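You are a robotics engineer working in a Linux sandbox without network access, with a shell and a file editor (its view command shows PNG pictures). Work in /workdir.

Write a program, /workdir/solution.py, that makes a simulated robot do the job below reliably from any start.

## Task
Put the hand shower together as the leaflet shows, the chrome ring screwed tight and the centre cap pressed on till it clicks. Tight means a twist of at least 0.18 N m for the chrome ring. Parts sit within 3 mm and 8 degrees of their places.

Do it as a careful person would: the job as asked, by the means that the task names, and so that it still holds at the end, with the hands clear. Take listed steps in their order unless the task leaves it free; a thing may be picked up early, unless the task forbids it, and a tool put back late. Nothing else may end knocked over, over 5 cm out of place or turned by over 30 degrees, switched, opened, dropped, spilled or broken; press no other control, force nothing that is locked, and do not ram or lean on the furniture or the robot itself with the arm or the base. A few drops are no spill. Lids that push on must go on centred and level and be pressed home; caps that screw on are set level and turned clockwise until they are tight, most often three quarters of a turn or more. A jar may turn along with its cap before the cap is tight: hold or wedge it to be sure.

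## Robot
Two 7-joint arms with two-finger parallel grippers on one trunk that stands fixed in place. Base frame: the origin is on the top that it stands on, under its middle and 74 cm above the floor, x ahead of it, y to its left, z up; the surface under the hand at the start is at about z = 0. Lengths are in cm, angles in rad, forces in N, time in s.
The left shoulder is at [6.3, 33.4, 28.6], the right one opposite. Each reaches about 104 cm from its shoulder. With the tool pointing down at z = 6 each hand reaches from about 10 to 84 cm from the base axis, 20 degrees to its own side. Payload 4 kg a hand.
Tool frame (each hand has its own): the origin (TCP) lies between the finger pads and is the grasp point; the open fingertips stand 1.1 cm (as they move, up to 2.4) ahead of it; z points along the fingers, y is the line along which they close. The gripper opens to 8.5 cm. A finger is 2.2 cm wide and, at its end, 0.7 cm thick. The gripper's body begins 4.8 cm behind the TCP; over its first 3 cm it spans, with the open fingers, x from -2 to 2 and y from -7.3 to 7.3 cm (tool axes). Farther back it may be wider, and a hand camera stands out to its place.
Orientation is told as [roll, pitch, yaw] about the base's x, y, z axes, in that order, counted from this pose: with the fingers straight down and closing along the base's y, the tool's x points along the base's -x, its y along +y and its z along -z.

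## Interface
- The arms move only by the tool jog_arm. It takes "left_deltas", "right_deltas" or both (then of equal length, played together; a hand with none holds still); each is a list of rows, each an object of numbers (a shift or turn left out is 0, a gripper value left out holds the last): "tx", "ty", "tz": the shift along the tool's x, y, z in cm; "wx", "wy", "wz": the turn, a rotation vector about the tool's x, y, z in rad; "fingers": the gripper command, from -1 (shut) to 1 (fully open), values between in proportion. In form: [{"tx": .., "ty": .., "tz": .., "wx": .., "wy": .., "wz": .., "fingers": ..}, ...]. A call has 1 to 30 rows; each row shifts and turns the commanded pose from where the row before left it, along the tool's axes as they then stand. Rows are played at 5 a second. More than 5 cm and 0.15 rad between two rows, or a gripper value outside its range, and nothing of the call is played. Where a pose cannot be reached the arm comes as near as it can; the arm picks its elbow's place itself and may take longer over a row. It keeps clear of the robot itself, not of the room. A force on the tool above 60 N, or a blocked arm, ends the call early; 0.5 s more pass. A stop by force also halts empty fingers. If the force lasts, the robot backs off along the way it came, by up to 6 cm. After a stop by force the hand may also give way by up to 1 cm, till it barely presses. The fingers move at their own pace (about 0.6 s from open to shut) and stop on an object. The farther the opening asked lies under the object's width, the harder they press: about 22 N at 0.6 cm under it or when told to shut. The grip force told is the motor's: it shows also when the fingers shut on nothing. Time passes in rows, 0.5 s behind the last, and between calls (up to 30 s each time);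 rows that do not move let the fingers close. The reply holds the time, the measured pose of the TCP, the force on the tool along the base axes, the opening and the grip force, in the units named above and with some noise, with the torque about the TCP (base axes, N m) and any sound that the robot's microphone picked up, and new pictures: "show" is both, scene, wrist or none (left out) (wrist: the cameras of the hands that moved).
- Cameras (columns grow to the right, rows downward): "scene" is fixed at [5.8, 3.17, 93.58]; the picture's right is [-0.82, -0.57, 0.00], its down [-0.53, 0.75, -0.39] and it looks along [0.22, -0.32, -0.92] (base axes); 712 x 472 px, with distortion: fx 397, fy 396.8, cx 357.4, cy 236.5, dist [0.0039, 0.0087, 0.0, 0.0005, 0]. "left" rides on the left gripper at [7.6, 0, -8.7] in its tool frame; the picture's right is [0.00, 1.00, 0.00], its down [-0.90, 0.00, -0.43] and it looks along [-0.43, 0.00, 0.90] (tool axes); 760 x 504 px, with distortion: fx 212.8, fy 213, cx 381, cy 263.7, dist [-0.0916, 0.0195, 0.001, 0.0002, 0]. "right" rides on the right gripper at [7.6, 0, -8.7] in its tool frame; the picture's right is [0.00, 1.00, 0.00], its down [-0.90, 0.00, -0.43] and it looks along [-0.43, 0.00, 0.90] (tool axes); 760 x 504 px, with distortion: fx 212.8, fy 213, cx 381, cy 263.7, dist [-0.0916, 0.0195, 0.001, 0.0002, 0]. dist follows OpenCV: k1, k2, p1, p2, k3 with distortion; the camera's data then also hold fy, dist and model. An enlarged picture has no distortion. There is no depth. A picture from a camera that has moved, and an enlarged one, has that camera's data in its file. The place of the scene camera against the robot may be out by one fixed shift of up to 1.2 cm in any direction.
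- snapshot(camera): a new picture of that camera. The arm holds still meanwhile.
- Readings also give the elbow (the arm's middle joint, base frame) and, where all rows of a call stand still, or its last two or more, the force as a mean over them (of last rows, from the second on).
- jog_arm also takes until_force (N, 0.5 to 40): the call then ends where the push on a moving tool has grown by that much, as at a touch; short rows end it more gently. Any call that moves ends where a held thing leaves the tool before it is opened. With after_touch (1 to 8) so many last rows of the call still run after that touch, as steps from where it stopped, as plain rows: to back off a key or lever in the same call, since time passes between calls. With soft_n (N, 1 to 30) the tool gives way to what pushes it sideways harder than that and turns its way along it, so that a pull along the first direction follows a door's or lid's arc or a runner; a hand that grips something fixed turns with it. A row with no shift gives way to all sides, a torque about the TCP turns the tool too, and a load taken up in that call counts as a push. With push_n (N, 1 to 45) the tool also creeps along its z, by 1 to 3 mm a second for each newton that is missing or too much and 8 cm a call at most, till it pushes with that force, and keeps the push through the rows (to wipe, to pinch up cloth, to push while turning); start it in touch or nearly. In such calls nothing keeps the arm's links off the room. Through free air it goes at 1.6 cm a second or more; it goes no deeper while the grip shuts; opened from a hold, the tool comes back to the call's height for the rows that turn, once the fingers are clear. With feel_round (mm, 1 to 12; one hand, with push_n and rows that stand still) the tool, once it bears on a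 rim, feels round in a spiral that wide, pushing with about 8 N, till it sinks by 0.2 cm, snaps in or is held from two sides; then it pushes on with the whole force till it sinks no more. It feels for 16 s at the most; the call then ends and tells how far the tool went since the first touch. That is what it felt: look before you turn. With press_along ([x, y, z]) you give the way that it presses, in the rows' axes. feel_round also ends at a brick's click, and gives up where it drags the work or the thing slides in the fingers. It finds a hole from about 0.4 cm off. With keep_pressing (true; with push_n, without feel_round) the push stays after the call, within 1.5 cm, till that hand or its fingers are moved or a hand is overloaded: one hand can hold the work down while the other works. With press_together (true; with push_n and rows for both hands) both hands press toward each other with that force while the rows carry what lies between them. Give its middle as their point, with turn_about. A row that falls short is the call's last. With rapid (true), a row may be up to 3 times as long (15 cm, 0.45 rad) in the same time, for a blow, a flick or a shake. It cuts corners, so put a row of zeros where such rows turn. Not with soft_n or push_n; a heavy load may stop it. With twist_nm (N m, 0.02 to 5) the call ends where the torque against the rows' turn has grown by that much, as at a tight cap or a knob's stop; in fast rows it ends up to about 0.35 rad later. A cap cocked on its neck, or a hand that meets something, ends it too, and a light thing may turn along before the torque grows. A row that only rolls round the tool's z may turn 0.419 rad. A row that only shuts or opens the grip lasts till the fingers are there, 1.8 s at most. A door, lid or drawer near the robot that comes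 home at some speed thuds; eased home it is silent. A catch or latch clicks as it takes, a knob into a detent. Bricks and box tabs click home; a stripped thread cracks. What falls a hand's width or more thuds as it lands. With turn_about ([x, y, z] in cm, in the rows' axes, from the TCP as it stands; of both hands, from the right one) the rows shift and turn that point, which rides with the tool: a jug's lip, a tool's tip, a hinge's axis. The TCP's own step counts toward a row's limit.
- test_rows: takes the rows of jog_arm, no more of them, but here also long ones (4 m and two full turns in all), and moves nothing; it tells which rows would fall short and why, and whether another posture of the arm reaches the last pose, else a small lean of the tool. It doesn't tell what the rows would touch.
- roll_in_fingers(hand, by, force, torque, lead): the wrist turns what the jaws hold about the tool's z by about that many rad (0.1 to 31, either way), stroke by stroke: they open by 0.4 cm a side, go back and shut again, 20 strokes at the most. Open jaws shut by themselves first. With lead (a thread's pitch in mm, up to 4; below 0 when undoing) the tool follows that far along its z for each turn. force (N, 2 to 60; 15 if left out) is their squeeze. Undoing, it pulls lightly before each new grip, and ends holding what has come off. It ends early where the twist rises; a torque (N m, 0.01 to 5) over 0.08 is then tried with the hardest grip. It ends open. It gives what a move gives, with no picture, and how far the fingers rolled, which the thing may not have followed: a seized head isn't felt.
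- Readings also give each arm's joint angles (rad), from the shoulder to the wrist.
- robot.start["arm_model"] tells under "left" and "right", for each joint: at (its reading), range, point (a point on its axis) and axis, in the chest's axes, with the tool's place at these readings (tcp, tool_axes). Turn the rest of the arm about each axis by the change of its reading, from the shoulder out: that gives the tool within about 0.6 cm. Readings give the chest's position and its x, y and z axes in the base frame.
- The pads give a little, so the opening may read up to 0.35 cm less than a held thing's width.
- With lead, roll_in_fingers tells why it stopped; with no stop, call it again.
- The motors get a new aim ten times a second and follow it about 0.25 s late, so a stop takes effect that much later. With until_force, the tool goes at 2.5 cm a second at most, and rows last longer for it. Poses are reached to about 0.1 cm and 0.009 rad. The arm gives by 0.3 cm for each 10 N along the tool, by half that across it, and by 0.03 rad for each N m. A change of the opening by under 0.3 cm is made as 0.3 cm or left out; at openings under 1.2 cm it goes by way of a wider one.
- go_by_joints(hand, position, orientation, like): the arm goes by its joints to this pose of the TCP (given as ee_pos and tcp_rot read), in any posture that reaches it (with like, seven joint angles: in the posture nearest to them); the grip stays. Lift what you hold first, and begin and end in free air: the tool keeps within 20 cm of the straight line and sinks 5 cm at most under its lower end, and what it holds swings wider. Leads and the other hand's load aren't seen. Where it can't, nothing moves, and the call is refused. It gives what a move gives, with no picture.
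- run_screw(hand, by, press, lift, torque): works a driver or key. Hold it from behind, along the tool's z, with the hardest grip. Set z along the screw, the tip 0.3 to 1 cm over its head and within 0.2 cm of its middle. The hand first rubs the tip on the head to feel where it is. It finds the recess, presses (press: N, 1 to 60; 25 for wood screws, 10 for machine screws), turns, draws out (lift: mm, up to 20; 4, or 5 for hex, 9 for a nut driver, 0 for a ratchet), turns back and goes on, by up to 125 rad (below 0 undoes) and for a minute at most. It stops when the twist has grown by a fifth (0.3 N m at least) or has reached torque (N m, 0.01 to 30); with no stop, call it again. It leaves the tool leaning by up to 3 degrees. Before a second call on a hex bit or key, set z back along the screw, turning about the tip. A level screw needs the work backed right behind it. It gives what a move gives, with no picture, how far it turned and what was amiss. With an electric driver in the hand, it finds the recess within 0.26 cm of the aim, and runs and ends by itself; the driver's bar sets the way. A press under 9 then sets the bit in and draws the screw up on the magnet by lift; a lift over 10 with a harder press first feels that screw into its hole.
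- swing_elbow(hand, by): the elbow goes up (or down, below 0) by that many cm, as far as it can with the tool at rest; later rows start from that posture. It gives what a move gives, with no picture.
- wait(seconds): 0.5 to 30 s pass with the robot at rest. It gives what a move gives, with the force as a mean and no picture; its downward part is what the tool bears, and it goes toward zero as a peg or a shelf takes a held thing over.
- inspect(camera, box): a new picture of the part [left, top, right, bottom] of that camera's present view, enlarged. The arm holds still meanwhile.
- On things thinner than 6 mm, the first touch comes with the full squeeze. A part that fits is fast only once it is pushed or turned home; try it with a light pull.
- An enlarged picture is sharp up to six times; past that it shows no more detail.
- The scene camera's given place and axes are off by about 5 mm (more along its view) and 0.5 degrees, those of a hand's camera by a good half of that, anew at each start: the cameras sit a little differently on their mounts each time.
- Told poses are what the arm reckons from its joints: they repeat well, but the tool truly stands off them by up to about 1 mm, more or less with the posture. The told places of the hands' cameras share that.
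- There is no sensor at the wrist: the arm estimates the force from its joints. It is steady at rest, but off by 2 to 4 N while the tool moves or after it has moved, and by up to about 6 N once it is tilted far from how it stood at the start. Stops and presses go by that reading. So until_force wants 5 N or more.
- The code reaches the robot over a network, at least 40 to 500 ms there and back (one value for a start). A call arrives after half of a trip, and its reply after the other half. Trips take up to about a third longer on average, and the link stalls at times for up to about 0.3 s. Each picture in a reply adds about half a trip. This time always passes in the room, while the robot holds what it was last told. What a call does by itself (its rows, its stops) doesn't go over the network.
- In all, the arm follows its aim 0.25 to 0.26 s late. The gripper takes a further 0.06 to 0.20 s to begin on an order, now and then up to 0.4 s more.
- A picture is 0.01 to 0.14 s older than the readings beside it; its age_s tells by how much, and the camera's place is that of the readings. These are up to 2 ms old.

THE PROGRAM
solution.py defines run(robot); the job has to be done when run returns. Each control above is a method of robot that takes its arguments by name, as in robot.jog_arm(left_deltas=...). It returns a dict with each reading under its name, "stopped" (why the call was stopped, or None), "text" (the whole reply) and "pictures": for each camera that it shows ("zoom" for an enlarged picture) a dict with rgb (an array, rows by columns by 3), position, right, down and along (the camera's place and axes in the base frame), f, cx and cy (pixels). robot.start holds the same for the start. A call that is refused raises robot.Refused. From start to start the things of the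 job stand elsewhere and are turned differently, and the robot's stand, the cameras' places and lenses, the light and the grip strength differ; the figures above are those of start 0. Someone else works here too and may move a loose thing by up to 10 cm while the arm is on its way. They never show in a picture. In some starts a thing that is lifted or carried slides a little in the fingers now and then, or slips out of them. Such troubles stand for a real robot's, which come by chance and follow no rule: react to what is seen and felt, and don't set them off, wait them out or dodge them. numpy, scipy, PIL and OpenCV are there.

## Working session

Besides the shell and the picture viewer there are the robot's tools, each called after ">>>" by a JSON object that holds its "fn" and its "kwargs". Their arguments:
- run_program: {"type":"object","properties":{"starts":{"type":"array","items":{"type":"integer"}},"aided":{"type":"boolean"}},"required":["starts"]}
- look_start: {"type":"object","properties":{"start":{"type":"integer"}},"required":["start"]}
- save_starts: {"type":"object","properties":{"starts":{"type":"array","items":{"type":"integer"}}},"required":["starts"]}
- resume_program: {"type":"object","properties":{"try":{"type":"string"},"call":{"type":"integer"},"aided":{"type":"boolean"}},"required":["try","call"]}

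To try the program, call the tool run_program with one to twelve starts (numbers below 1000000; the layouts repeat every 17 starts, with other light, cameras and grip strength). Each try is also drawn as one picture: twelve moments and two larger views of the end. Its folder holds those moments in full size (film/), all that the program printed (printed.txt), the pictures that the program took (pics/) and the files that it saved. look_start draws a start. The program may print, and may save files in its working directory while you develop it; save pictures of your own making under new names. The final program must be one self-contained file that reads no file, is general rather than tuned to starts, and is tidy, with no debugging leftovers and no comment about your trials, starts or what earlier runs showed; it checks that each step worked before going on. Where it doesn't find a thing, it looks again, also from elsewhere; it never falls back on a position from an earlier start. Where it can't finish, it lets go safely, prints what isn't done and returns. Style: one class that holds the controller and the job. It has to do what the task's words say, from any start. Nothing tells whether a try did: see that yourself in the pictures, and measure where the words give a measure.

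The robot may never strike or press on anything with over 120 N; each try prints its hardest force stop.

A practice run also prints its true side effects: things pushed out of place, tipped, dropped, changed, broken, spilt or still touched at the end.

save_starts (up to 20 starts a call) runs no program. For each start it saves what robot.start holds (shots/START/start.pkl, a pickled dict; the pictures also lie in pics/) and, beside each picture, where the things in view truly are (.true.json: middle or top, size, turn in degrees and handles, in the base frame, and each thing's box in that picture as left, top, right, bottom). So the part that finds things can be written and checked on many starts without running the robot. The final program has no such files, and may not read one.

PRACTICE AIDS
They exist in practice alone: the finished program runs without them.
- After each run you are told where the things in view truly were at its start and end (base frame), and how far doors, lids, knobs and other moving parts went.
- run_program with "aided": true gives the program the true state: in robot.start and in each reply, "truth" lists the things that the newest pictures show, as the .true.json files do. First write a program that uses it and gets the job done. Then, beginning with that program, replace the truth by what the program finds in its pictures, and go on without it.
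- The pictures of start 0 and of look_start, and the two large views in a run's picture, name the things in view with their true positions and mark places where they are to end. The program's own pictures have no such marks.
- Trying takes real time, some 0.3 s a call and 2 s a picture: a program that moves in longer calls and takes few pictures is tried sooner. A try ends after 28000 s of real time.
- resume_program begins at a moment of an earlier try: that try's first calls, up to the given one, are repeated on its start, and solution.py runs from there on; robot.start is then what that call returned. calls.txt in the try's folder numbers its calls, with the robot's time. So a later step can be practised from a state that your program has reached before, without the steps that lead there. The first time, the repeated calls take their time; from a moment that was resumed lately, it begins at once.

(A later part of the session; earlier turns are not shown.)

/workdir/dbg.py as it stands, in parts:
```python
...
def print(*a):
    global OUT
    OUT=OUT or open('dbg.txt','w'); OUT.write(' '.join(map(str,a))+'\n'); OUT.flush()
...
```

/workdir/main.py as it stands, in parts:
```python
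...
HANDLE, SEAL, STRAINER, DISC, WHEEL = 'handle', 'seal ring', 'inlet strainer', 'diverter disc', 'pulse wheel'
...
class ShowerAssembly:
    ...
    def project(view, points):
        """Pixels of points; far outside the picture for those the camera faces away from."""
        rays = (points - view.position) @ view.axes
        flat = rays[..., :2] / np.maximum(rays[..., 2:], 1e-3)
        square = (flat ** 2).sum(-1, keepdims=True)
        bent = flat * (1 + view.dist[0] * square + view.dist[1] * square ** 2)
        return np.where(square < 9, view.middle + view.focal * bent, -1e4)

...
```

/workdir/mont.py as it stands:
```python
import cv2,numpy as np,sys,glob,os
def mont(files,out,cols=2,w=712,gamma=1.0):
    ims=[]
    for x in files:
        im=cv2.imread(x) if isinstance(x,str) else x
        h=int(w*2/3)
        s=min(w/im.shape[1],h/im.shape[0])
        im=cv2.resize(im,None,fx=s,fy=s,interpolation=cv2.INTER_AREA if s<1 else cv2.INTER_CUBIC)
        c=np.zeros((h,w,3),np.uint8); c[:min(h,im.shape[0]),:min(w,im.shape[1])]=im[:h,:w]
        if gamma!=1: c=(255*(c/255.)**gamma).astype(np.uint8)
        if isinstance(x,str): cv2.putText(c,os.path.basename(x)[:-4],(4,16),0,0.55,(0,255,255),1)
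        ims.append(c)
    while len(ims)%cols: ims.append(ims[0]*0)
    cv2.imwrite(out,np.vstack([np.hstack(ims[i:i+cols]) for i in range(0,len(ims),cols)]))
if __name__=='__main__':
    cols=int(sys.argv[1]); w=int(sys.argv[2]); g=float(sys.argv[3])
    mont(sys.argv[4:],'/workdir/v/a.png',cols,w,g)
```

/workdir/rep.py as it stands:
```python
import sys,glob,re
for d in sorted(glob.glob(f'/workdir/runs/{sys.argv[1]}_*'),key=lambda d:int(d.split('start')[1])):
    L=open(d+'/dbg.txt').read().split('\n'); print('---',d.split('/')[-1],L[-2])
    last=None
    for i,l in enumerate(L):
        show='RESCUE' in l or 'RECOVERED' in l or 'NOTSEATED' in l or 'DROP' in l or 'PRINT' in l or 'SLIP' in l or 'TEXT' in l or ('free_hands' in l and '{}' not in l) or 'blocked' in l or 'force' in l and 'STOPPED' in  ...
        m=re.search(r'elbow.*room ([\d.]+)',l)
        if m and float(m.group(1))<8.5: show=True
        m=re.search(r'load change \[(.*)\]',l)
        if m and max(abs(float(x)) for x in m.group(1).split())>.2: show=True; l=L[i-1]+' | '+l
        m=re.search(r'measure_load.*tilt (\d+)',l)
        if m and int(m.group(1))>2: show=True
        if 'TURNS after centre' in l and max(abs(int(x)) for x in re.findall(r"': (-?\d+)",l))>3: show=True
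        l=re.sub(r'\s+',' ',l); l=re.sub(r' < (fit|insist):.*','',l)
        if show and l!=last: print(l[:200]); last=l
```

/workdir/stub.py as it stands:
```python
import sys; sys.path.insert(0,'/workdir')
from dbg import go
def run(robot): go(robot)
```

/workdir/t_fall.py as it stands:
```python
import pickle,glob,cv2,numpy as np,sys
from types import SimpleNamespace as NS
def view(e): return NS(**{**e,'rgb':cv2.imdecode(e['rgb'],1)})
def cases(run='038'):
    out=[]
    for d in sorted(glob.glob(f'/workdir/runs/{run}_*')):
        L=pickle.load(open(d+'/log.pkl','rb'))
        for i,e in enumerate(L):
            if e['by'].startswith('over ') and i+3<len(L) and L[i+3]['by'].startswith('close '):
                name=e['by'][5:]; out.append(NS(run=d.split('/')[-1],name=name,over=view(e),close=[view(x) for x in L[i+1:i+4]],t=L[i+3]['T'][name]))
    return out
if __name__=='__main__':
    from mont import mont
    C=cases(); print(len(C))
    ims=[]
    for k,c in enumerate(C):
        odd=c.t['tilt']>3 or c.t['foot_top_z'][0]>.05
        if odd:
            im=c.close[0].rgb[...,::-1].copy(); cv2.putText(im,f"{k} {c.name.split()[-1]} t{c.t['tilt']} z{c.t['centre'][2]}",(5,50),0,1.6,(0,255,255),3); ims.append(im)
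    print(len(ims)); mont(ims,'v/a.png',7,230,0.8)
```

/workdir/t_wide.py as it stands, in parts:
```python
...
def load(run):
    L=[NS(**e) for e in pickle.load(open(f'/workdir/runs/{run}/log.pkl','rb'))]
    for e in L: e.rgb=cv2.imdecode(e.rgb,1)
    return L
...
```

```bash
cd /workdir && python3 t_plan.py 2>&1 | cut -c1-250; cp stub.py solution.py
```

```text
--- 0 head [ 25.9 -24.8   3.    5.4] work 47.6 screw 47.5 left span 3.0 [-15.68   0.     4.91   3.14  -0.3 ] 0.17s
   move: min work 1.6 detour 1.5 left [ 7.5   0.   -0.16  0.    0.  ] [ 32.  -16.    3.    5.8] 5.3s
    seal l 1.2 l0.00 | stra l 1.7 l0.00 | disc r 2.6 l0.00 | whee l 1.8 l0.00 | cham l 1.1 l0.00 | plat l 1.3 l0.00 | ring r 3.9 l0.00 | cap r 3.0 l0.00 5.6s
--- 1 head [51.9 -8.7  3.   0.3] work 3.4 screw 2.1 right span 3.0 [-16.     0.    -0.16   3.14   0.  ] 0.16s
    seal l 1.3 l0.00 | stra l 4.3 l0.00 | disc r 2.3 l0.00 | whee r 1.0 l0.00 | cham l 1.9 l0.00 | plat l 1.2 l0.00 | ring r 1.3 l0.00 | cap l 1.5 l0.00 0.5s
--- 2 head [57.5  7.2  3.   4.9] work 2.1 screw 1.9 right span 3.0 [-16.04   0.     2.4    3.14  -0.15] 0.16s
    seal r 6.4 l0.15 | stra r 5.9 l0.15 | disc l 1.7 l0.00 | whee r 1.1 l0.00 | cham l 1.2 l0.00 | plat r 1.4 l0.00 | ring l 1.7 l0.00 | cap r 1.2 l0.00 0.5s
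--- 3 head [ 18.2 -22.8   3.    4.6] work 1263.5 screw 1239.7 right span 3.0 [11.    0.   -0.16  0.    0.  ] 0.16s
   move: min work 1.6 detour 1.5 left [ 7.5   0.   -0.16  0.    0.  ] [28.  -8.   3.   5.8] 5.3s
    seal r 1.9 l0.00 | stra l 1.1 l0.00 | disc r 11.1 l-0.15 | whee r 2.3 l0.00 | cham r 1.2 l0.00 | plat r 1.6 l0.00 | ring r 1.5 l0.00 | cap l 1.3 l0.00 5.7s
--- 4 head [ 19.  -20.6   3.    4.6] work 883.4 screw 880.5 right span 3.0 [13.5   0.   -0.16  0.    0.  ] 0.16s
   move: min work 1.7 detour 1.4 left [ 7.5   0.   -0.16  0.    0.  ] [ 24. -12.   3.   0.] 5.2s
    seal l 1.2 l0.00 | stra l 1.4 l0.00 | disc r 4.1 l0.00 | whee l 1.9 l0.00 | cham r 6.5 l-0.15 | plat l 1.2 l0.00 | ring r 2.7 l0.00 | cap l 5.1 l0.15 5.6s
--- 5 head [ 37.1 -10.8   3.    3. ] work 5.7 screw 5.5 right span 1.2 [-13.29   0.     4.17   3.14  -0.3 ] 0.16s
    seal r 1.8 l0.00 | stra l 1.4 l0.00 | disc l 1.6 l0.00 | whee l 1.3 l0.00 | cham l 1.5 l0.00 | plat r 1.5 l0.00 | ring l 1.5 l0.00 | cap r 1.3 l0.00 0.5s
--- 6 head [65.5  0.5  3.   0.2] work 2.1 screw 2.0 left span 3.0 [-16.04   0.     2.4    3.14  -0.15] 0.17s
    seal r 2.1 l0.00 | stra r 1.2 l0.00 | disc l 1.7 l0.00 | whee r 2.6 l0.00 | cham l 1.6 l0.00 | plat r 2.0 l0.00 | ring l 208.0 l0.45 [stage l 8.5 l0.45 then l 1.0] | cap l 1.3 l0.00 0.7s
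--- 7 head [60.3 -2.1  3.   3.7] work 43.8 screw 43.8 right span 1.2 [-13.5    0.    -0.16   3.14   0.  ] 0.16s
   move: min work 1.6 detour 1.7 right [-7.5   0.   -0.16  3.14  0.  ] [ 40.  -12.    3.    2.6] 5.3s
    seal r 1.4 l0.00 | stra r 1.8 l0.00 | disc r 1.3 l0.00 | whee l 1.2 l0.00 | cham l 210.6 l0.60 [stage l 10.1 l0.60 then r 1.0] | plat l 1.2 l0.00 | ring l 1.5 l0.00 | cap r 207.8 l0.30 [stage r 7.5 l0.30 then r 1.0] 6.0s
--- 8 head [ 21.2 -11.2   3.    0.9] work 449.8 screw 449.6 right span 1.2 [13.5   0.   -0.16  0.    0.  ] 0.16s
   move: min work 1.7 detour 1.9 left [ 7.5   0.   -0.16  0.    0.  ] [28.  -8.   3.   5.8] 5.1s
    seal r 2.4 l0.00 | stra l 1.1 l0.00 | disc r 2.9 l0.00 | whee l 1.0 l0.00 | cham r 1.3 l0.00 | plat r 1.9 l0.00 | ring l 0.9 l0.00 | cap l 1.4 l0.00 5.5s
--- 9 head [18.  -3.9  3.   2.5] work 2.1 screw 1.9 left span 3.0 [-15.68   0.     4.91   3.14  -0.3 ] 0.16s
    seal r 4.4 l0.00 | stra l 2.5 l0.00 | disc r 2.3 l0.00 | whee r 2.2 l0.00 | cham l 1.4 l0.00 | plat r 2.2 l0.00 | ring l 1.0 l0.00 | cap l 1.5 l0.00 0.5s
--- 10 head [ 35.3 -30.2   3.    5.9] work 3.5 screw 3.1 right span 3.0 [-16.     0.    -0.16   3.14   0.  ] 0.16s
    seal r 3.4 l0.00 | stra r 6.3 l-0.15 | disc r 2.9 l0.00 | whee l 1.5 l0.00 | cham l 1.4 l0.00 | plat r 2.5 l0.00 | ring l 1.5 l0.00 | cap r 1.2 l0.00 0.5s
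--- 11 head [ 23.2 -26.    3.    3.2] work 776.2 screw 711.0 left span 3.0 [-11.     0.    -0.16   3.14   0.  ] 0.16s
   move: min work 1.8 detour 1.1 left [-7.5   0.   -0.16  3.14  0.  ] [ 32.  -20.    3.    1.6] 5.2s
    seal l 1.4 l0.00 | stra l 1.5 l0.00 | disc r 3.4 l0.00 | whee l 1.4 l0.00 | cham l 1.5 l0.00 | plat l 1.1 l0.00 | ring r 4.8 l0.00 | cap l 1.4 l0.00 5.6s
--- 12 head [31.3  9.2  3.   2.4] work 2.1 screw 2.0 left span 3.0 [-15.68   0.     4.91   3.14  -0.3 ] 0.16s
    seal r 68.3 l0.15 [stage r 10.0 l0.30 then l 0.9] | stra r 5.4 l0.00 | disc l 5.7 l0.15 | whee l 1.1 l0.00 | cham r 1.5 l0.00 | plat r 2.3 l0.00 | ring r 1.3 l0.00 | cap l 1.3 l0.00 0.8s
--- 13 head [36.4 18.   3.   1.1] work 6.3 screw 6.3 left span 1.2 [16.04  0.    2.4   0.    0.15] 0.16s
    seal r 10.9 l0.15 | stra r 1.4 l0.00 | disc l 1.9 l0.00 | whee r 208.9 l0.45 [stage l 8.6 l0.45 then r 1.3] | cham r 1.6 l0.00 | plat r 2.1 l0.00 | ring l 1.1 l0.00 | cap l 1.8 l0.00 0.7s
--- 14 head [31.9 -6.1  3.   2.2] work 2.0 screw 2.0 left span 3.0 [-15.68   0.     4.91   3.14  -0.3 ] 0.16s
    seal r 1.9 l0.00 | stra l 1.3 l0.00 | disc l 1.5 l0.00 | whee l 1.4 l0.00 | cham l 1.4 l0.00 | plat r 1.6 l0.00 | ring l 0.8 l0.00 | cap r 1.3 l0.00 0.5s
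--- 15 head [49.2 17.9  3.   1.8] work 4.5 screw 2.7 left span 3.0 [-16.     0.    -0.16   3.14   0.  ] 0.16s
    seal r 1.7 l0.00 | stra l 3.1 l0.00 | disc r 1.9 l0.00 | whee l 1.8 l0.00 | cham l 1.4 l0.00 | plat r 1.6 l0.00 | ring l 1.6 l0.00 | cap r 40.4 l0.15 [stage r 6.9 l0.30 then r 1.2] 0.7s
--- 16 head [ 16.2 -38.7   3.    4.7] work 2221.9 screw 1460.8 left span 3.0 [-12.69   0.     6.21   3.14  -0.45] 0.16s
   move: min work 1.6 detour 35.1 left [-10.89   0.     5.34   3.14  -0.45] [36.  16.   3.   2.6] 4.9s
    seal l 1.2 l0.00 | stra l 2.2 l0.00 | disc l 2.0 l0.00 | whee l 1.5 l0.00 | cham l 1.7 l0.00 | plat l 1.3 l0.00 | ring r 5.8 l-0.15 | cap l 1.8 l0.00 5.3s
```

>>> {"fn": "run_program", "kwargs": {"starts": [57,54,49,47], "aided": true}}

```text
start 57: the program ran to its end; ended at 2510 s after 1133 calls; force stops 0; side effects: none; picture: runs/039_start57/film.png
truly, at the start (base frame, cm): shower handle middle [57.6, -1.2, 3.4], turned -168.0 degrees; seal ring middle [19.4, 10.3, 1.3], turned -2.0 degrees; inlet strainer middle [54.2, -19.3, 0.8], turned 145.0 degrees; diverter disc middle [27.8, -7.9, 0.5], turned 174.0 degrees; pulse wheel middle [43.0, -3.2, 0.5], turned 83.0 degrees; spray chamber middle [68.0, 11.4, 0.7], turned -106.0 degrees; nozzle plate middle [27.0, 11.0, 1.4], turned 0.0 degrees; chrome ring middle [83.4, 2.1, 1.8], turned -40.0 degrees; centre cap middle [38.9, -0.2, 0.6], turned 13.0 degrees; leaflet middle [54.8, 28.6, 13.3], turned -3.0 degrees
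truly, at the end (base frame, cm): shower handle middle [32.6, -13.7, 3.4], turned -165.0 degrees; seal ring middle [40.3, -11.7, 2.2], turned 1.0 degrees; inlet strainer middle [41.7, -11.4, 3.1], turned 142.0 degrees; diverter disc middle [40.4, -11.7, 3.5], turned -165.0 degrees; pulse wheel middle [40.3, -11.7, 4.5], turned 105.0 degrees; spray chamber middle [40.3, -11.7, 4.7], turned 17.0 degrees; nozzle plate middle [40.3, -11.7, 5.6], turned 16.0 degrees; chrome ring middle [40.4, -11.7, 4.6], turned 23.0 degrees; centre cap middle [38.9, -0.2, 0.6], turned 13.0 degrees; leaflet middle [54.9, 29.1, 13.3], turned -2.0 degrees
Mishap: the chrome ring stops 0.6 cm above its seat.
Mishap: the right hand did not get where it was sent (it fell short).
Mishap: the right hand did not get where it was sent (it fell short).
Mishap: the chrome ring slipped out of the fingers.
Mishap: no free way for the left hand.
Mishap: the fingers missed the chrome ring.
Mishap: there is no room to take the chrome ring.
Mishap: there is no room to take the chrome ring.
Mishap: there is no room to take the chrome ring.
Mishap: the fingers missed the chrome ring.
Giving up: too many mishaps in one step. Not done: chrome ring, centre cap.

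start 54: the program ran to its end; ended at 4497 s after 1954 calls; force stops 0; side effects: none; picture: runs/039_start54/film.png
truly, at the start (base frame, cm): shower handle middle [18.8, -14.8, 3.4], turned 86.0 degrees; seal ring middle [21.2, 15.6, 1.3], turned -45.0 degrees; inlet strainer middle [37.0, 7.3, 0.8], turned -176.0 degrees; diverter disc middle [9.5, 20.7, 0.5], turned -116.0 degrees; pulse wheel middle [34.2, 26.4, 0.5], turned -62.0 degrees; spray chamber middle [46.4, -17.3, 0.7], turned 147.0 degrees; nozzle plate middle [26.9, 9.9, 1.4], turned -45.0 degrees; chrome ring middle [60.0, -28.6, 1.8], turned 90.0 degrees; centre cap middle [39.9, -20.0, 0.6], turned 173.0 degrees; leaflet middle [59.4, 10.5, 13.3], turned -46.0 degrees
truly, at the end (base frame, cm): shower handle middle [21.2, -3.9, 3.4], turned 149.0 degrees; seal ring middle [57.6, -55.8, 2.9], turned -51.0 degrees; inlet strainer middle [37.0, 7.3, 0.8], turned -176.0 degrees; diverter disc middle [9.3, 20.6, 0.5], turned -116.0 degrees; pulse wheel middle [34.2, 26.4, 0.5], turned -62.0 degrees; spray chamber middle [46.4, -17.3, 0.7], turned 147.0 degrees; nozzle plate middle [26.9, 9.9, 1.4], turned -45.0 degrees; chrome ring middle [60.0, -28.6, 1.8], turned 90.0 degrees; centre cap middle [39.9, -20.0, 0.6], turned 173.0 degrees; leaflet middle [59.4, 10.5, 13.3], turned -46.0 degrees
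Mishap: the seal ring slipped out of the fingers.
Mishap: the fingers missed the seal ring.
Mishap: the fingers missed the seal ring.
Mishap: the fingers missed the seal ring.
Mishap: the fingers missed the seal ring.
Mishap: the fingers missed the seal ring.
Mishap: the fingers missed the seal ring.
Mishap: the fingers missed the seal ring.
Mishap: the fingers missed the seal ring.
Mishap: the fingers missed the seal ring.
Giving up: too many mishaps in one step. Not done: seal ring, inlet strainer, diverter disc, pulse wheel, spra

start 49: the program ran to its end; ended at 1060 s after 654 calls; force stops 0; side effects: none; picture: runs/039_start49/film.png
truly, at the start (base frame, cm): shower handle middle [50.7, 10.0, 3.4], turned -79.0 degrees; seal ring middle [19.0, 11.0, 1.3], turned 0.0 degrees; inlet strainer middle [43.1, 11.0, 0.8], turned -29.0 degrees; diverter disc middle [37.2, 11.0, 0.5], turned 117.0 degrees; pulse wheel middle [29.1, -7.9, 0.5], turned -144.0 degrees; spray chamber middle [60.6, 9.9, 0.7], turned -33.0 degrees; nozzle plate middle [27.0, 11.0, 1.4], turned 0.0 degrees; chrome ring middle [69.7, 12.9, 1.8], turned -46.0 degrees; centre cap middle [80.1, -11.4, 0.6], turned 46.0 degrees; leaflet middle [43.7, 33.3, 13.3], turned 0.0 degrees
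truly, at the end (base frame, cm): shower handle middle [49.9, 9.8, 3.4], turned -79.0 degrees; seal ring middle [48.4, 17.7, 2.2], turned -3.0 degrees; diverter disc middle [48.3, 17.7, 3.5], turned -79.0 degrees; pulse wheel middle [48.4, 17.7, 4.5], turned -80.0 degrees; spray chamber middle [48.3, 17.7, 4.7], turned -81.0 degrees; nozzle plate middle [48.3, 17.7, 5.5], turned -81.0 degrees; chrome ring middle [48.4, 17.7, 4.2], turned -63.0 degrees; centre cap middle [48.4, 17.7, 6.5], turned -160.0 degrees; leaflet middle [43.7, 33.3, 13.3], turned 0.0 degrees
Mishap: the centre cap slipped out of the fingers.
Mishap: the fingers missed the centre cap.
Mishap: the fingers missed the centre cap.
Mishap: the fingers missed the centre cap.
Mishap: the fingers missed the centre cap.
Mishap: the fingers missed the centre cap.

start 47: the program ran to its end; ended at 1071 s after 713 calls; force stops 0; side effects: none; picture: runs/039_start47/film.png
truly, at the start (base frame, cm): shower handle middle [32.7, 10.8, 3.4], turned -117.0 degrees; seal ring middle [79.7, -10.9, 1.3], turned 180.0 degrees; inlet strainer middle [57.5, -0.5, 0.8], turned 127.0 degrees; diverter disc middle [72.4, 9.5, 0.5], turned -131.0 degrees; pulse wheel middle [81.6, -0.3, 0.5], turned -172.0 degrees; spray chamber middle [56.5, -11.4, 0.7], turned -104.0 degrees; nozzle plate middle [73.0, -11.0, 1.4], turned 180.0 degrees; chrome ring middle [48.8, 5.2, 1.8], turned 110.0 degrees; centre cap middle [21.0, -2.1, 0.6], turned 99.0 degrees; leaflet middle [66.8, -31.0, 13.3], turned -165.0 degrees
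truly, at the end (base frame, cm): shower handle middle [32.5, 10.9, 3.4], turned -118.0 degrees; seal ring middle [36.3, 17.9, 2.2], turned -108.0 degrees; inlet strainer middle [37.0, 19.1, 3.1], turned 165.0 degrees; diverter disc middle [36.3, 17.9, 3.5], turned -119.0 degrees; spray chamber middle [36.4, 18.0, 4.7], turned -120.0 degrees; nozzle plate middle [36.4, 18.0, 5.5], turned -118.0 degrees; chrome ring middle [36.4, 17.9, 4.2], turned 105.0 degrees; centre cap middle [36.4, 17.9, 6.5], turned 101.0 degrees
Mishap: the fingers missed the seal ring.
Mishap: the pulse wheel has shifted in the fingers.
Mishap: the pulse wheel is not on its seat.
Mishap: the spray chamber slipped out of the fingers.
Mishap: the chrome ring has shifted in the fingers.
Mishap: the chrome ring slipped out of the fingers.
```

```bash
cd /workdir && python3 rep.py 039 | cut -c1-190 | head -90
```

```text
--- 039_start47 [713 t1071] end; pictures 156
PRINT Mishap: the fingers missed the seal ring. grasp:1054 < take:1077 < pick_up:1083 < bring:1334
[106 t146] seat seal ring False NOTSEATED true [80.6, -12.3, 1.3] tilt 0 foot 1.1
[115 t162] seat seal ring False NOTSEATED true [80.6, -12.3, 1.3] tilt 0 foot 1.1
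[129 t184] RECOVERED seal ring [ 80.62 -12.25 1.3 0. ] true [80.6, -12.3, 1.3] tilt 0 foot 1.1
PRINT Mishap: the pulse wheel has shifted in the fingers. measure_load:1196 < put_on:1207 < bring:1335
[280 t414] seat pulse wheel False NOTSEATED true [44.2, -7.7, 0.5] tilt 0 foot 0.0
[296 t440] RECOVERED pulse wheel [44.16 -7.68 0.9 -0.24] true [44.2, -7.7, 0.5] tilt 0 foot 0.0
[323 t481] seat pulse wheel False NOTSEATED true [36.2, 18.1, 4.5] tilt 0 foot 4.0
PRINT Mishap: the pulse wheel is not on its seat. fit:1342
[331 t488] seat pulse wheel False NOTSEATED true [36.2, 18.1, 4.5] tilt 0 foot 4.0
[340 t500] RESCUE pulse wheel [36.2 18.05 4.44] tilt 2 true [36.2, 18.1, 4.5] tilt 0 foot 4.0 cost 13 right [6.49 1.01 0.15] end 0.12 [40. 0.]
[363 t546] RECOVERED pulse wheel [39.99 0.08 0.9 -0.16] true [40.0, 0.1, 0.5] tilt 0 foot 0.0
[402 t600] SLIP spray chamber [49.82 -0.62 7.55 0.48 0. ] since grip 2.6 s
PRINT Mishap: the spray chamber slipped out of the fingers. check_load:1098 < follow:207 < glide:215 < cross:402 < travel:391 < approach_head:1184 < put_on:1204 < bring:1335
[410 t609] seat spray chamber False NOTSEATED true [53.9, -5.8, 0.7] tilt 0 foot 0.0
[422 t627] RECOVERED spray chamber [53.88 -5.77 1.3 1.22] true [53.9, -5.8, 0.7] tilt 0 foot 0.0
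PRINT Mishap: the chrome ring has shifted in the fingers. measure_load:1196 < put_on:1207 < bring:1335
[508 t748] seat chrome ring False NOTSEATED true [48.1, 8.2, 1.8] tilt 0 foot 0.0
[518 t762] RECOVERED chrome ring [48.09 8.12 3.7 0. ] true [48.1, 8.2, 1.8] tilt 0 foot 0.0
[528 t780] SLIP chrome ring [48.12 8.17 5.92 0.79 0. ] since grip 1.4 s
PRINT Mishap: the chrome ring slipped out of the fingers. check_load:1098 < follow:207 < glide:215 < move:229 < lift:260 < pick_up:1090 < bring:1334
[536 t788] seat chrome ring False NOTSEATED true [48.5, 7.8, 1.8] tilt 0 foot 0.0
[547 t804] RECOVERED chrome ring [48.47 7.76 3.7 0. ] true [48.5, 7.8, 1.8] tilt 0 foot 0.0
--- 039_start49 [654 t1060] end; pictures 146
[401 t613] SLIP centre cap [76.48 -9.95 8.62 0.22 0.3 ] since grip 3.0 s
PRINT Mishap: the centre cap slipped out of the fingers. check_load:1098 < follow:207 < glide:215 < cross:402 < travel:391 < set_down:1108 < shift:1308 < bring:1330
[401 t613] free_hands {'centre cap': ([90.5, -7.4, 0.8], 90, 21.0)}
[411 t626] seat centre cap False NOTSEATED true [90.3, -7.4, 0.8] tilt 86 foot -0.1
[420 t639] RESCUE centre cap [90.22 -7.41 0.7 ] tilt 87 true [90.3, -7.4, 0.8] tilt 86 foot -0.1 cost 1 right [2.87 0.35 0.6 ] end 0.60 [44. -8.]
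PRINT Mishap: the fingers missed the centre cap. grasp:1054 < rescue:1123 < recover:1141 < bring:1325
[425 t652] free_hands {'centre cap': ([90.3, -7.4, 0.8], 88, 132.0)}
[433 t660] seat centre cap False NOTSEATED true [90.3, -7.3, 0.8] tilt 86 foot -0.1
[444 t677] RESCUE centre cap [90.22 -7.34 0.67] tilt 88 true [90.3, -7.3, 0.8] tilt 86 foot -0.1 cost 1 right [2.84 0.31 0.6 ] end 0.60 [44. -8.]
PRINT Mishap: the fingers missed the centre cap. grasp:1054 < rescue:1123 < recover:1141 < bring:1325
[449 t690] free_hands {'centre cap': ([90.3, -7.4, 0.8], 91, -54.0)}
[457 t698] seat centre cap False NOTSEATED true [90.3, -7.3, 0.8] tilt 86 foot -0.1
[467 t714] RESCUE centre cap [90.23 -7.3 0.69] tilt 88 true [90.3, -7.3, 0.8] tilt 86 foot -0.1 cost 1 right [2.85 0.32 0.6 ] end 0.60 [44. -8.]
PRINT Mishap: the fingers missed the centre cap. grasp:1054 < rescue:1123 < recover:1141 < bring:1325
[472 t726] free_hands {'centre cap': ([90.3, -7.2, 0.8], 90, -164.0)}
[480 t735] seat centre cap False NOTSEATED true [90.3, -7.1, 0.8] tilt 86 foot -0.1
[492 t754] RESCUE centre cap [90.22 -7.15 0.75] tilt 87 true [90.3, -7.1, 0.8] tilt 86 foot -0.1 cost 1 right [2.92 0.32 0.6 ] end 0.60 [44. -8.]
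PRINT Mishap: the fingers missed the centre cap. grasp:1054 < rescue:1123 < recover:1141 < bring:1325
[497 t768] free_hands {'centre cap': ([90.3, -7.1, 0.8], 89, 131.0)}
[505 t776] seat centre cap False NOTSEATED true [90.3, -7.0, 0.8] tilt 86 foot -0.1
[514 t789] RESCUE centre cap [90.26 -7.1 0.73] tilt 85 true [90.3, -7.0, 0.8] tilt 86 foot -0.1 cost 1 right [2.79 0.82 0.75] end -0.60 [44. -8.]
PRINT Mishap: the fingers missed the centre cap. grasp:1054 < rescue:1123 < recover:1141 < bring:1325
[519 t809] free_hands {'centre cap': ([90.7, -6.8, 0.8], 88, 61.0)}
[527 t817] seat centre cap False NOTSEATED true [90.6, -6.8, 0.8] tilt 86 foot -0.1
[538 t834] RESCUE centre cap [90.45 -6.84 0.72] tilt 92 true [90.6, -6.8, 0.8] tilt 86 foot -0.1 cost 2 left [ 2.78 -0.52 0.75] end -0.60 [40. 0.]
[566 t896] RESCUE centre cap [39.2 1.43 0.73] tilt 175 true [39.3, 1.4, 0.6] tilt 180 foot 0.0 cost 2 right [ 2.9 2.93 -0.6 ] end 1.40 [36. 0.]
[595 t954] RESCUE centre cap [25.02 5.47 0.61] tilt 86 true [25.0, 5.5, 0.8] tilt 86 foot -0.4 cost 1 right [ 2.8 1.25 -0.3 ] end 1.19 [36. 0.]
[618 t1000] RECOVERED centre cap [34.1 1. 1.2 0. ] true [34.1, 1.1, 0.6] tilt 0 foot 0.0
--- 039_start54 [1950 t4497] end; pictures 566
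[123 t179] SLIP seal ring [ 24.39 -14.2 13.04 1.05 0. ] since grip 5.6 s
PRINT Mishap: the seal ring slipped out of the fingers. check_load:1098 < follow:207 < glide:215 < cross:402 < travel:391 < approach_head:1184 < put_on:1204 < bring:1335
[123 t179] free_hands {'seal ring': ([33.8, -26.7, 2.9], 92, 142.0)}
[127 t183] seat seal ring False NOTSEATED true [57.6, -55.8, 2.9] tilt 90 foot -0.4
[135 t196] seat seal ring False NOTSEATED true [57.6, -55.8, 2.9] tilt 90 foot -0.4
[333 t677] RESCUE seal ring [28.15 -8.02 2.15] tilt 19 true [57.6, -55.8, 2.9] tilt 90 foot -0.4 cost 30 right [4.96 2.21 0.75] end 0.75 [40. 0.]
PRINT Mishap: the fingers missed the seal ring. grasp:1054 < rescue:1123 < recover:1141 < bring:1325
[342 t703] free_hands {'seal ring': ([57.6, -55.8, 2.9], 90, -51.0)}
[350 t712] seat seal ring False NOTSEATED true [57.6, -55.8, 2.9] tilt 90 foot -0.4
[358 t725] seat seal ring False NOTSEATED true [57.6, -55.8, 2.9] tilt 90 foot -0.4
[561 t1220] RESCUE seal ring [ 59.72 -74.67 2.17] tilt 89 true [57.6, -55.8, 2.9] tilt 90 foot -0.4 cost 3 right [6.83 0.79 0. ] end 0.00 [52. -8.]
PRINT Mishap: the fingers missed the seal ring. grasp:1054 < rescue:1123 < recover:1141 < bring:1325
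[567 t1242] free_hands {'seal ring': ([57.6, -55.8, 2.9], 90, -51.0)}
[575 t1254] seat seal ring False NOTSEATED true [57.6, -55.8, 2.9] tilt 90 foot -0.4
[586 t1270] seat seal ring False NOTSEATED true [57.6, -55.8, 2.9] tilt 90 foot -0.4
[779 t1747] RESCUE seal ring [28.19 -7.86 2.22] tilt 19 true [57.6, -55.8, 2.9] tilt 90 foot -0.4 cost 27 right [5.11 2.31 0.75] end 0.75 [40. 0.]
PRINT Mishap: the fingers missed the seal ring. grasp:1054 < rescue:1123 < recover:1141 < bring:1325
[786 t1771] free_hands {'seal ring': ([57.6, -55.8, 2.9], 90, -51.0)}
[792 t1777] seat seal ring False NOTSEATED true [57.6, -55.8, 2.9] tilt 90 foot -0.4
[803 t1793] seat seal ring False NOTSEATED true [57.6, -55.8, 2.9] tilt 90 foot -0.4
[920 t2072] RESCUE seal ring [-5.17 45.19 2.42] tilt 73 true [57.6, -55.8, 2.9] tilt 90 foot -0.4 cost 2 left [ 5.06 1.83 -0.45] end -0.45 [36. 0.]
PRINT Mishap: the fingers missed the seal ring. grasp:1054 < rescue:1123 < recover:1141 < bring:1325
[928 t2091] free_hands {'seal ring': ([57.6, -55.8, 2.9], 90, -51.0)}
[935 t2099] seat seal ring False NOTSEATED true [57.6, -55.8, 2.9] tilt 90 foot -0.4
[945 t2113] seat seal ring False NOTSEATED true [57.6, -55.8, 2.9] tilt 90 foot -0.4
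[1110 t2501] RESCUE seal ring [ 9.36 21.02 -0. ] tilt 8 true [57.6, -55.8, 2.9] tilt 90 foot -0.4 cost 47 right [ 2.74 0.19 -0.45] end -0.45 [36. 0.]
PRINT Mishap: the fingers missed the seal ring. grasp:1054 < rescue:1123 < recover:1141 < bring:1325
[1118 t2521] free_hands {'seal ring': ([57.6, -55.8, 2.9], 90, -51.0)}
[1124 t2528] seat seal ring False NOTSEATED true [57.6, -55.8, 2.9] tilt 90 foot -0.4
[1133 t2542] seat seal ring False NOTSEATED true [57.6, -55.8, 2.9] tilt 90 foot -0.4
[1356 t3092] RESCUE seal ring [24.56 17.21 0.05] tilt 73 true [57.6, -55.8, 2.9] tilt 90 foot -0.4 cost 2 right [4.61 2.34 0. ] end 0.00 [36. 0.]
PRINT Mishap: the fingers missed the seal ring. grasp:1054 < rescue:1123 < recover:1141 < bring:1325
[1362 t3115] free_hands {'seal ring': ([57.6, -55.8, 2.9], 90, -51.0)}
[1370 t3124] seat seal ring False NOTSEATED true [57.6, -55.8, 2.9] tilt 90 foot -0.4
[1379 t3138] seat seal ring False NOTSEATED true [57.6, -55.8, 2.9] tilt 90 foot -0.4
[1535 t3512] RESCUE seal ring [27.97 -7.93 2.13] tilt 18 true [57.6, -55.8, 2.9] tilt 90 foot -0.4 cost 37 right [ 5.02 3.28 -0.6 ] end -0.60 [40. -8.]
```

```bash
cd /workdir && grep -E "POSE|SLIP" runs/039_start54/dbg.txt | head -14 | cut -c1-170; echo; grep -E "POSE|SLIP" runs/039_start49/dbg.txt | cut -c1-170 | head -20
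```

```text
[123 t179] SLIP seal ring [ 24.39 -14.2   13.04   1.05   0.  ] since grip 5.6 s
[151 t225]   POSE seal ring 0.58 [28.03 -8.06  2.29] [ 0.17 -0.27  0.95] guess [28.3  -7.83  1.3 ] true [57.6, -55.8, 2.9] tilt 90 foot -0.4
[151 t225]   POSE seal ring 0.57 [27.97 -7.99  2.1 ] [ 0.11 -0.32  0.94] guess [28.3  -7.83  1.3 ] true [57.6, -55.8, 2.9] tilt 90 foot -0.4
[151 t225]   POSE seal ring 0.57 [28.04 -8.03  2.21] [-0.06  0.31 -0.95] guess [28.3  -7.83  1.3 ] true [57.6, -55.8, 2.9] tilt 90 foot -0.4
[166 t267]   POSE seal ring 0.46 [ 4.22 -3.25  0.33] [ 0.59 -0.73 -0.34] guess [ 3.68 -1.58  1.3 ] true [57.6, -55.8, 2.9] tilt 90 foot -0.4
[166 t267]   POSE seal ring 0.45 [ 4.12 -3.32  0.3 ] [-0.59  0.73  0.34] guess [ 3.68 -1.58  1.3 ] true [57.6, -55.8, 2.9] tilt 90 foot -0.4
[166 t267]   POSE seal ring 0.44 [ 4.3  -3.4   1.01] [-0.58  0.75  0.33] guess [ 3.68 -1.58  1.3 ] true [57.6, -55.8, 2.9] tilt 90 foot -0.4
[186 t318]   POSE seal ring 0.40 [ 10.26 -28.7    1.88] [-0.84 -0.31  0.45] guess [ 10.55 -25.08   1.3 ] true [57.6, -55.8, 2.9] tilt 90 foot -0.4
[186 t318]   POSE seal ring 0.40 [ 10.26 -28.67   1.96] [-0.83 -0.32  0.46] guess [ 10.55 -25.08   1.3 ] true [57.6, -55.8, 2.9] tilt 90 foot -0.4
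[186 t318]   POSE seal ring 0.35 [  8.61 -27.03   3.05] [ 0.   -0.89  0.46] guess [ 10.55 -25.08   1.3 ] true [57.6, -55.8, 2.9] tilt 90 foot -0.4
[195 t338]   POSE seal ring 0.67 [28.17 -8.11  2.18] [ 0.3  -0.09 -0.95] guess [27.45 -8.21  1.3 ] true [57.6, -55.8, 2.9] tilt 90 foot -0.4
[195 t338]   POSE seal ring 0.67 [28.16 -8.1   2.16] [-0.3   0.08  0.95] guess [27.45 -8.21  1.3 ] true [57.6, -55.8, 2.9] tilt 90 foot -0.4
[195 t338]   POSE seal ring 0.67 [28.15 -8.1   2.21] [ 0.3  -0.1  -0.95] guess [27.45 -8.21  1.3 ] true [57.6, -55.8, 2.9] tilt 90 foot -0.4
[203 t357]   POSE seal ring 0.52 [ 60.06 -28.68   3.45] [-0.04 -0.06 -1.  ] guess [ 59.45 -25.21   1.3 ] true [57.6, -55.8, 2.9] tilt 90 foot -0.4

[401 t613] SLIP centre cap [76.48 -9.95  8.62  0.22  0.3 ] since grip 3.0 s
[420 t639]   POSE centre cap 0.91 [90.22 -7.41  0.7 ] [-0.34  0.94 -0.06] guess [89.59 -7.32  1.2 ] true [90.3, -7.4, 0.8] tilt 86 foot -0.1
[444 t677]   POSE centre cap 0.89 [90.22 -7.34  0.67] [-0.31  0.95 -0.04] guess [89.91 -7.56  1.2 ] true [90.3, -7.3, 0.8] tilt 86 foot -0.1
[467 t714]   POSE centre cap 0.97 [90.23 -7.3   0.69] [ 0.31 -0.95  0.03] guess [89.63 -7.25  1.2 ] true [90.3, -7.3, 0.8] tilt 86 foot -0.1
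[492 t754]   POSE centre cap 0.99 [90.22 -7.15  0.75] [-0.31  0.95 -0.05] guess [89.38 -7.35  1.2 ] true [90.3, -7.1, 0.8] tilt 86 foot -0.1
[514 t789]   POSE centre cap 0.73 [90.16 -7.07  0.68] [ 0.43 -0.05  0.9 ] guess [90.28 -6.95  1.2 ] true [90.3, -7.0, 0.8] tilt 86 foot -0.1
[514 t789]   POSE centre cap 0.73 [90.16 -7.07  0.65] [ 0.41 -0.04  0.91] guess [90.28 -6.95  1.2 ] true [90.3, -7.0, 0.8] tilt 86 foot -0.1
[514 t789]   POSE centre cap 0.89 [90.26 -7.1   0.73] [ 0.29 -0.95  0.09] guess [90.28 -6.95  1.2 ] true [90.3, -7.0, 0.8] tilt 86 foot -0.1
[538 t834]   POSE centre cap 0.78 [90.37 -6.89  0.84] [ 0.04  0.09 -1.  ] guess [90.44 -6.84  1.2 ] true [90.6, -6.8, 0.8] tilt 86 foot -0.1
[538 t834]   POSE centre cap 1.00 [90.45 -6.84  0.72] [ 0.71 -0.7   0.03] guess [90.44 -6.84  1.2 ] true [90.6, -6.8, 0.8] tilt 86 foot -0.1
[566 t896]   POSE centre cap 1.05 [39.2   1.43  0.73] [-0.09  0.02 -1.  ] guess [39.19  1.47  1.2 ] true [39.3, 1.4, 0.6] tilt 180 foot 0.0
[595 t954]   POSE centre cap 0.96 [25.02  5.47  0.61] [-0.32 -0.94 -0.08] guess [24.94  5.46  1.2 ] true [25.0, 5.5, 0.8] tilt 86 foot -0.4
[618 t1000]   POSE centre cap 1.20 [34.08  0.99  0.6 ] [ 0.02 -0.    1.  ] guess [34.02  1.08  1.2 ] true [34.1, 1.1, 0.6] tilt 0 foot 0.0
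```

```bash
cd /workdir && python3 rep.py 039 | sed -n '/039_start57/,$p' | cut -c1-180 | head -40; grep -E "measure_load|lies_flat|listcomp" runs/039_start47/dbg.txt | grep -E "wheel|chrome" | cut -c1-190 | head -30
```

```text
--- 039_start57 [1133 t2510] end; pictures 298
PRINT Mishap: the chrome ring stops 0.6 cm above its seat. put_on:1217 < bring:1335
PRINT Mishap: the right hand did not get where it was sent (it fell short). glide:226 < cross:402 < travel:391 < set_down:1108 < free_hands:1361
[338 t514] free_hands {'shower handle': ([38.0, 8.5, 8.5], 4, -166.0), 'seal ring': ([45.7, 10.3, 6.9], 4, 0.0), 'inlet strainer': ([47.1, 10.7, 7.7], 4, 141.0), 'diverter disc': (
[350 t528] seat chrome ring False NOTSEATED true [40.4, -11.7, 4.6] tilt 0 foot 2.8
[381 t604] RESCUE chrome ring [23.14 9.26 0.47] tilt 109 true [40.4, -11.7, 4.6] tilt 0 foot 2.8 cost 16 left [ 2.27 -1.56 -0.6 ] end 1.31 [24. -4.]
[389 t623] SLIP chrome ring [23.13 8.84 4.92 -1.56 -0.6 ] since grip 1.2 s
PRINT Mishap: the chrome ring slipped out of the fingers. check_load:1098 < follow:207 < glide:215 < move:229 < lift:260 < rescue:1126 < recover:1141 < bring:1325
[398 t633] seat chrome ring False NOTSEATED true [40.4, -11.7, 4.6] tilt 0 foot 2.8
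PRINT Mishap: no free way for the left hand. travel:392 < overlook:775 < seek:804 < recover:1133 < bring:1325
[519 t944] seat chrome ring False NOTSEATED true [40.4, -11.7, 4.6] tilt 0 foot 2.8
[538 t987] elbow left [ 6.91 39.01 70.19] model [ 4.5 38.24 70.32] room 8.1 aim [12.26 10.86 26.16 -0.78 0. ] [ 1.63 -0.15 0.3 2.15 0.04 1.13 -0.57]
[539 t988] elbow left [ 7.12 41.21 69.9 ] model [ 3.87 40.17 70. ] room 5.9 aim [11.88 12.99 25.57 -0.91 0. ] [ 1.64 -0.2 0.3 2.2 0.06 1.13 -0.46]
[542 t992] elbow left [ 2.39 40.11 69.9 ] model [ 0.95 38.66 69.98] room 6.9 aim [20.88 16.28 29.71 -1. 0. ] [ 1.03 -0.19 0.16 2.06 0.02 1.27 0.12]
[544 t994] TEXT [24.8 19.5 31.78 -1.05 0. ] [ 0.82 -0.18 0.01 2.05 -0. 1.28 0.19] ['left hand out of reach, approached as far as the arm can: row 1 (row 1: the arm would meet the o
[544 t994] elbow left [ 1.1 38.99 69.91] model [-0. 37.3 70.02] room 8.0 aim [24.8 19.5 31.78 -1.05 0. ] [ 0.82 -0.18 0.01 2.05 -0. 1.28 0.19]
[762 t1583] RESCUE chrome ring [70.02 20.33 2.83] tilt 128 true [40.4, -11.7, 4.6] tilt 0 foot 2.8 cost 108 left [ 4.57 -1.62 -0.6 ] end 1.40 [44. 12.]
PRINT Mishap: the fingers missed the chrome ring. grasp:1054 < rescue:1123 < recover:1141 < bring:1325
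[779 t1624] seat chrome ring False NOTSEATED true [40.4, -11.7, 4.6] tilt 0 foot 2.8
[870 t1868] RESCUE chrome ring [111.88 -14.42 0.53] tilt 50 true [40.4, -11.7, 4.6] tilt 0 foot 2.8 cost 5058 right [2.21 0.27 0.75] end 1.40 [ 40. -16.]
PRINT Mishap: there is no room to take the chrome ring. rescue:1117 < recover:1141 < bring:1325
[878 t1881] seat chrome ring False NOTSEATED true [40.4, -11.7, 4.6] tilt 0 foot 2.8
[998 t2178] RESCUE chrome ring [106.77 -22.74 0.91] tilt 130 true [40.4, -11.7, 4.6] tilt 0 foot 2.8 cost 2578 right [2.59 0. 0.75] end 1.40 [ 40. -16.]
PRINT Mishap: there is no room to take the chrome ring. rescue:1117 < recover:1141 < bring:1325
[1006 t2191] seat chrome ring False NOTSEATED true [40.4, -11.7, 4.6] tilt 0 foot 2.8
[1089 t2414] RESCUE chrome ring [111.79 -19.95 0.58] tilt 50 true [40.4, -11.7, 4.6] tilt 0 foot 2.8 cost 4717 right [2.26 0.01 0.75] end 1.40 [ 40. -16.]
PRINT Mishap: there is no room to take the chrome ring. rescue:1117 < recover:1141 < bring:1325
[1105 t2449] seat chrome ring False NOTSEATED true [40.4, -11.7, 4.6] tilt 0 foot 2.8
[1124 t2491] RESCUE chrome ring [24.84 9.11 0.97] tilt 106 true [40.4, -11.7, 4.6] tilt 0 foot 2.8 cost 9 left [ 2.71 -1.58 -0.6 ] end 1.25 [24. -4.]
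PRINT Mishap: the fingers missed the chrome ring. grasp:1054 < rescue:1123 < recover:1141 < bring:1325
PRINT Giving up: too many mishaps in one step. Not done: chrome ring, centre cap. insist:1372 < run:1381
[267 t393]    measure_load pulse wheel [0.65] [35.49 18.36  8.21 -6.  ] moved 0.64 err [-0.61  0.46 -0.79 -3.  ] tilt 0
PRINT Mishap: the pulse wheel has shifted in the fingers. measure_load:1196 < put_on:1207 < bring:1335 < fit:1340 < insist:1369
[280 t414]    lies_flat pulse wheel [0.23] None [36.09 18.04  4.9   1.11] 
[280 t414]    lies_flat pulse wheel [0.44] None [36.09 18.04  4.9   1.11] 
[296 t440]    lies_flat pulse wheel [0.8] [44.14 -7.67  0.9  -0.24] moved 0.07 err [-0.06  0.03  0.    0.  ] tilt 0
[296 t440]    lies_flat pulse wheel [0.79] [44.16 -7.67  0.9  -0.24] moved 0.04 err [-0.04  0.03  0.    0.  ] tilt 0
[296 t440]    lies_flat pulse wheel [0.78] [44.19 -7.7   0.9  -0.24] moved 0.04 err [-0.01  0.    0.    0.  ] tilt 0
[312 t468]    measure_load pulse wheel [0.76] [36.16 17.94  8.02 -0.47] moved 0.05 err [-0.04 -0.06 -0.08 -1.  ] tilt 0
[323 t481]    lies_flat pulse wheel [0.5] None [36.13 18.01  4.9   1.11] 
[323 t481]    lies_flat pulse wheel [0.83] [36.17 18.07  4.9   1.12] moved 0.07 err [-0.03 -0.03  0.   -0.  ] tilt 0
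[331 t488]    lies_flat pulse wheel [0.49] None [36.13 18.01  4.9   1.11] 
[331 t488]    lies_flat pulse wheel [0.84] [36.17 18.07  4.9   1.12] moved 0.07 err [-0.03 -0.03  0.    0.  ] tilt 0
[340 t500]    lies_flat pulse wheel [0.29] None [36.2  18.05  0.9   0.  ] 
[340 t500]    lies_flat pulse wheel [0.25] None [36.2  18.05  0.9   0.  ] 
[340 t500]    lies_flat pulse wheel [0.71] None [36.2  18.05  0.9   0.  ] 
[363 t546]    lies_flat pulse wheel [0.81] [39.97  0.08  0.9  -0.16] moved 0.04 err [-0.03 -0.02  0.    0.  ] tilt 0
[363 t546]    lies_flat pulse wheel [0.77] [39.99  0.08  0.9  -0.16] moved 0.04 err [-0.01 -0.02  0.    0.  ] tilt 0
[363 t546]    lies_flat pulse wheel [0.79] [40.    0.07  0.9  -0.16] moved 0.05 err [ 0.   -0.03  0.    0.  ] tilt 0
[379 t570]    measure_load pulse wheel [0.74] [35.99 17.95  8.08 -0.47] moved 0.08 err [-0.11 -0.05 -0.12 -1.  ] tilt 0
[392 t586]    lies_flat pulse wheel [0.5] [36.21 18.04  4.9   1.12] moved 0.11 err [ 0.01 -0.06  0.   -0.  ] tilt 0
[392 t586]    lies_flat pulse wheel [0.85] [36.21 18.06  4.9   1.12] moved 0.12 err [ 0.01 -0.04  0.   -0.  ] tilt 0
[496 t730]    measure_load chrome ring [0.64] [36.86 18.63 11.03  0.06] moved 0.82 err [0.36 0.53 0.43 0.  ] tilt 1
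PRINT Mishap: the chrome ring has shifted in the fingers. measure_load:1196 < put_on:1207 < bring:1335 < fit:1340 < insist:1369
[508 t748]    lies_flat chrome ring [0.33] None [36.38 18.07  6.55  1.11] 
[508 t748]    lies_flat chrome ring [0.25] None [36.38 18.07  6.55  1.11] 
[518 t762]    lies_flat chrome ring [0.91, 0.11] [48.07  8.13  3.7   0.  ] moved 0.05 err [-0.03 -0.07  0.    0.  ] tilt 0
[518 t762]    lies_flat chrome ring [0.93, 0.06] [48.12  8.1   3.7   0.  ] moved 0.05 err [ 0.02 -0.1   0.    0.  ] tilt 0
[518 t762]    lies_flat chrome ring [0.97, 0.02] [48.07  8.14  3.7   0.  ] moved 0.04 err [-0.03 -0.06  0.    0.  ] tilt 0
[536 t788]    lies_flat chrome ring [0.92, 0.33] None [36.38 18.07  6.55  1.11] 
[536 t788]    lies_flat chrome ring [0.26] None [36.38 18.07  6.55  1.11] 
```

```bash
cd /workdir && cat > t_x.py <<'E'
from t_space import *
from t_fall import view
from mont import mont
class Z(ShowerAssembly):
    def __init__(s): pass
s=Z(); L=pickle.load(open('runs/039_start54/log.pkl','rb')); ims=[]
p=np.array([57.6,-55.8,2.9])
for e in L:
    if e['by'].startswith('seek/shoot') or e['by'].endswith('/seek'):
        v=view(e); q=s.project(v,p)
        if 0<q[0]<v.rgb.shape[1] and 0<q[1]<v.rgb.shape[0]:
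            im=v.rgb[...,::-1].copy(); cv2.circle(im,tuple(q.astype(int)),50,(0,255,255),1); ims.append(im)
L=pickle.load(open('runs/039_start47/log.pkl','rb'))
ims=ims[:4]+[view(e).rgb[...,::-1] for e in L if e['by'].startswith(('seen_on','measure_load')) and 255<e['n']<332 and e['calls'] and e['calls'][0][1].name==WHEEL][:8]
print(len(ims)); mont(ims,'v/a.png',4,400,1)
E
python3 t_x.py
```

```text
9
```

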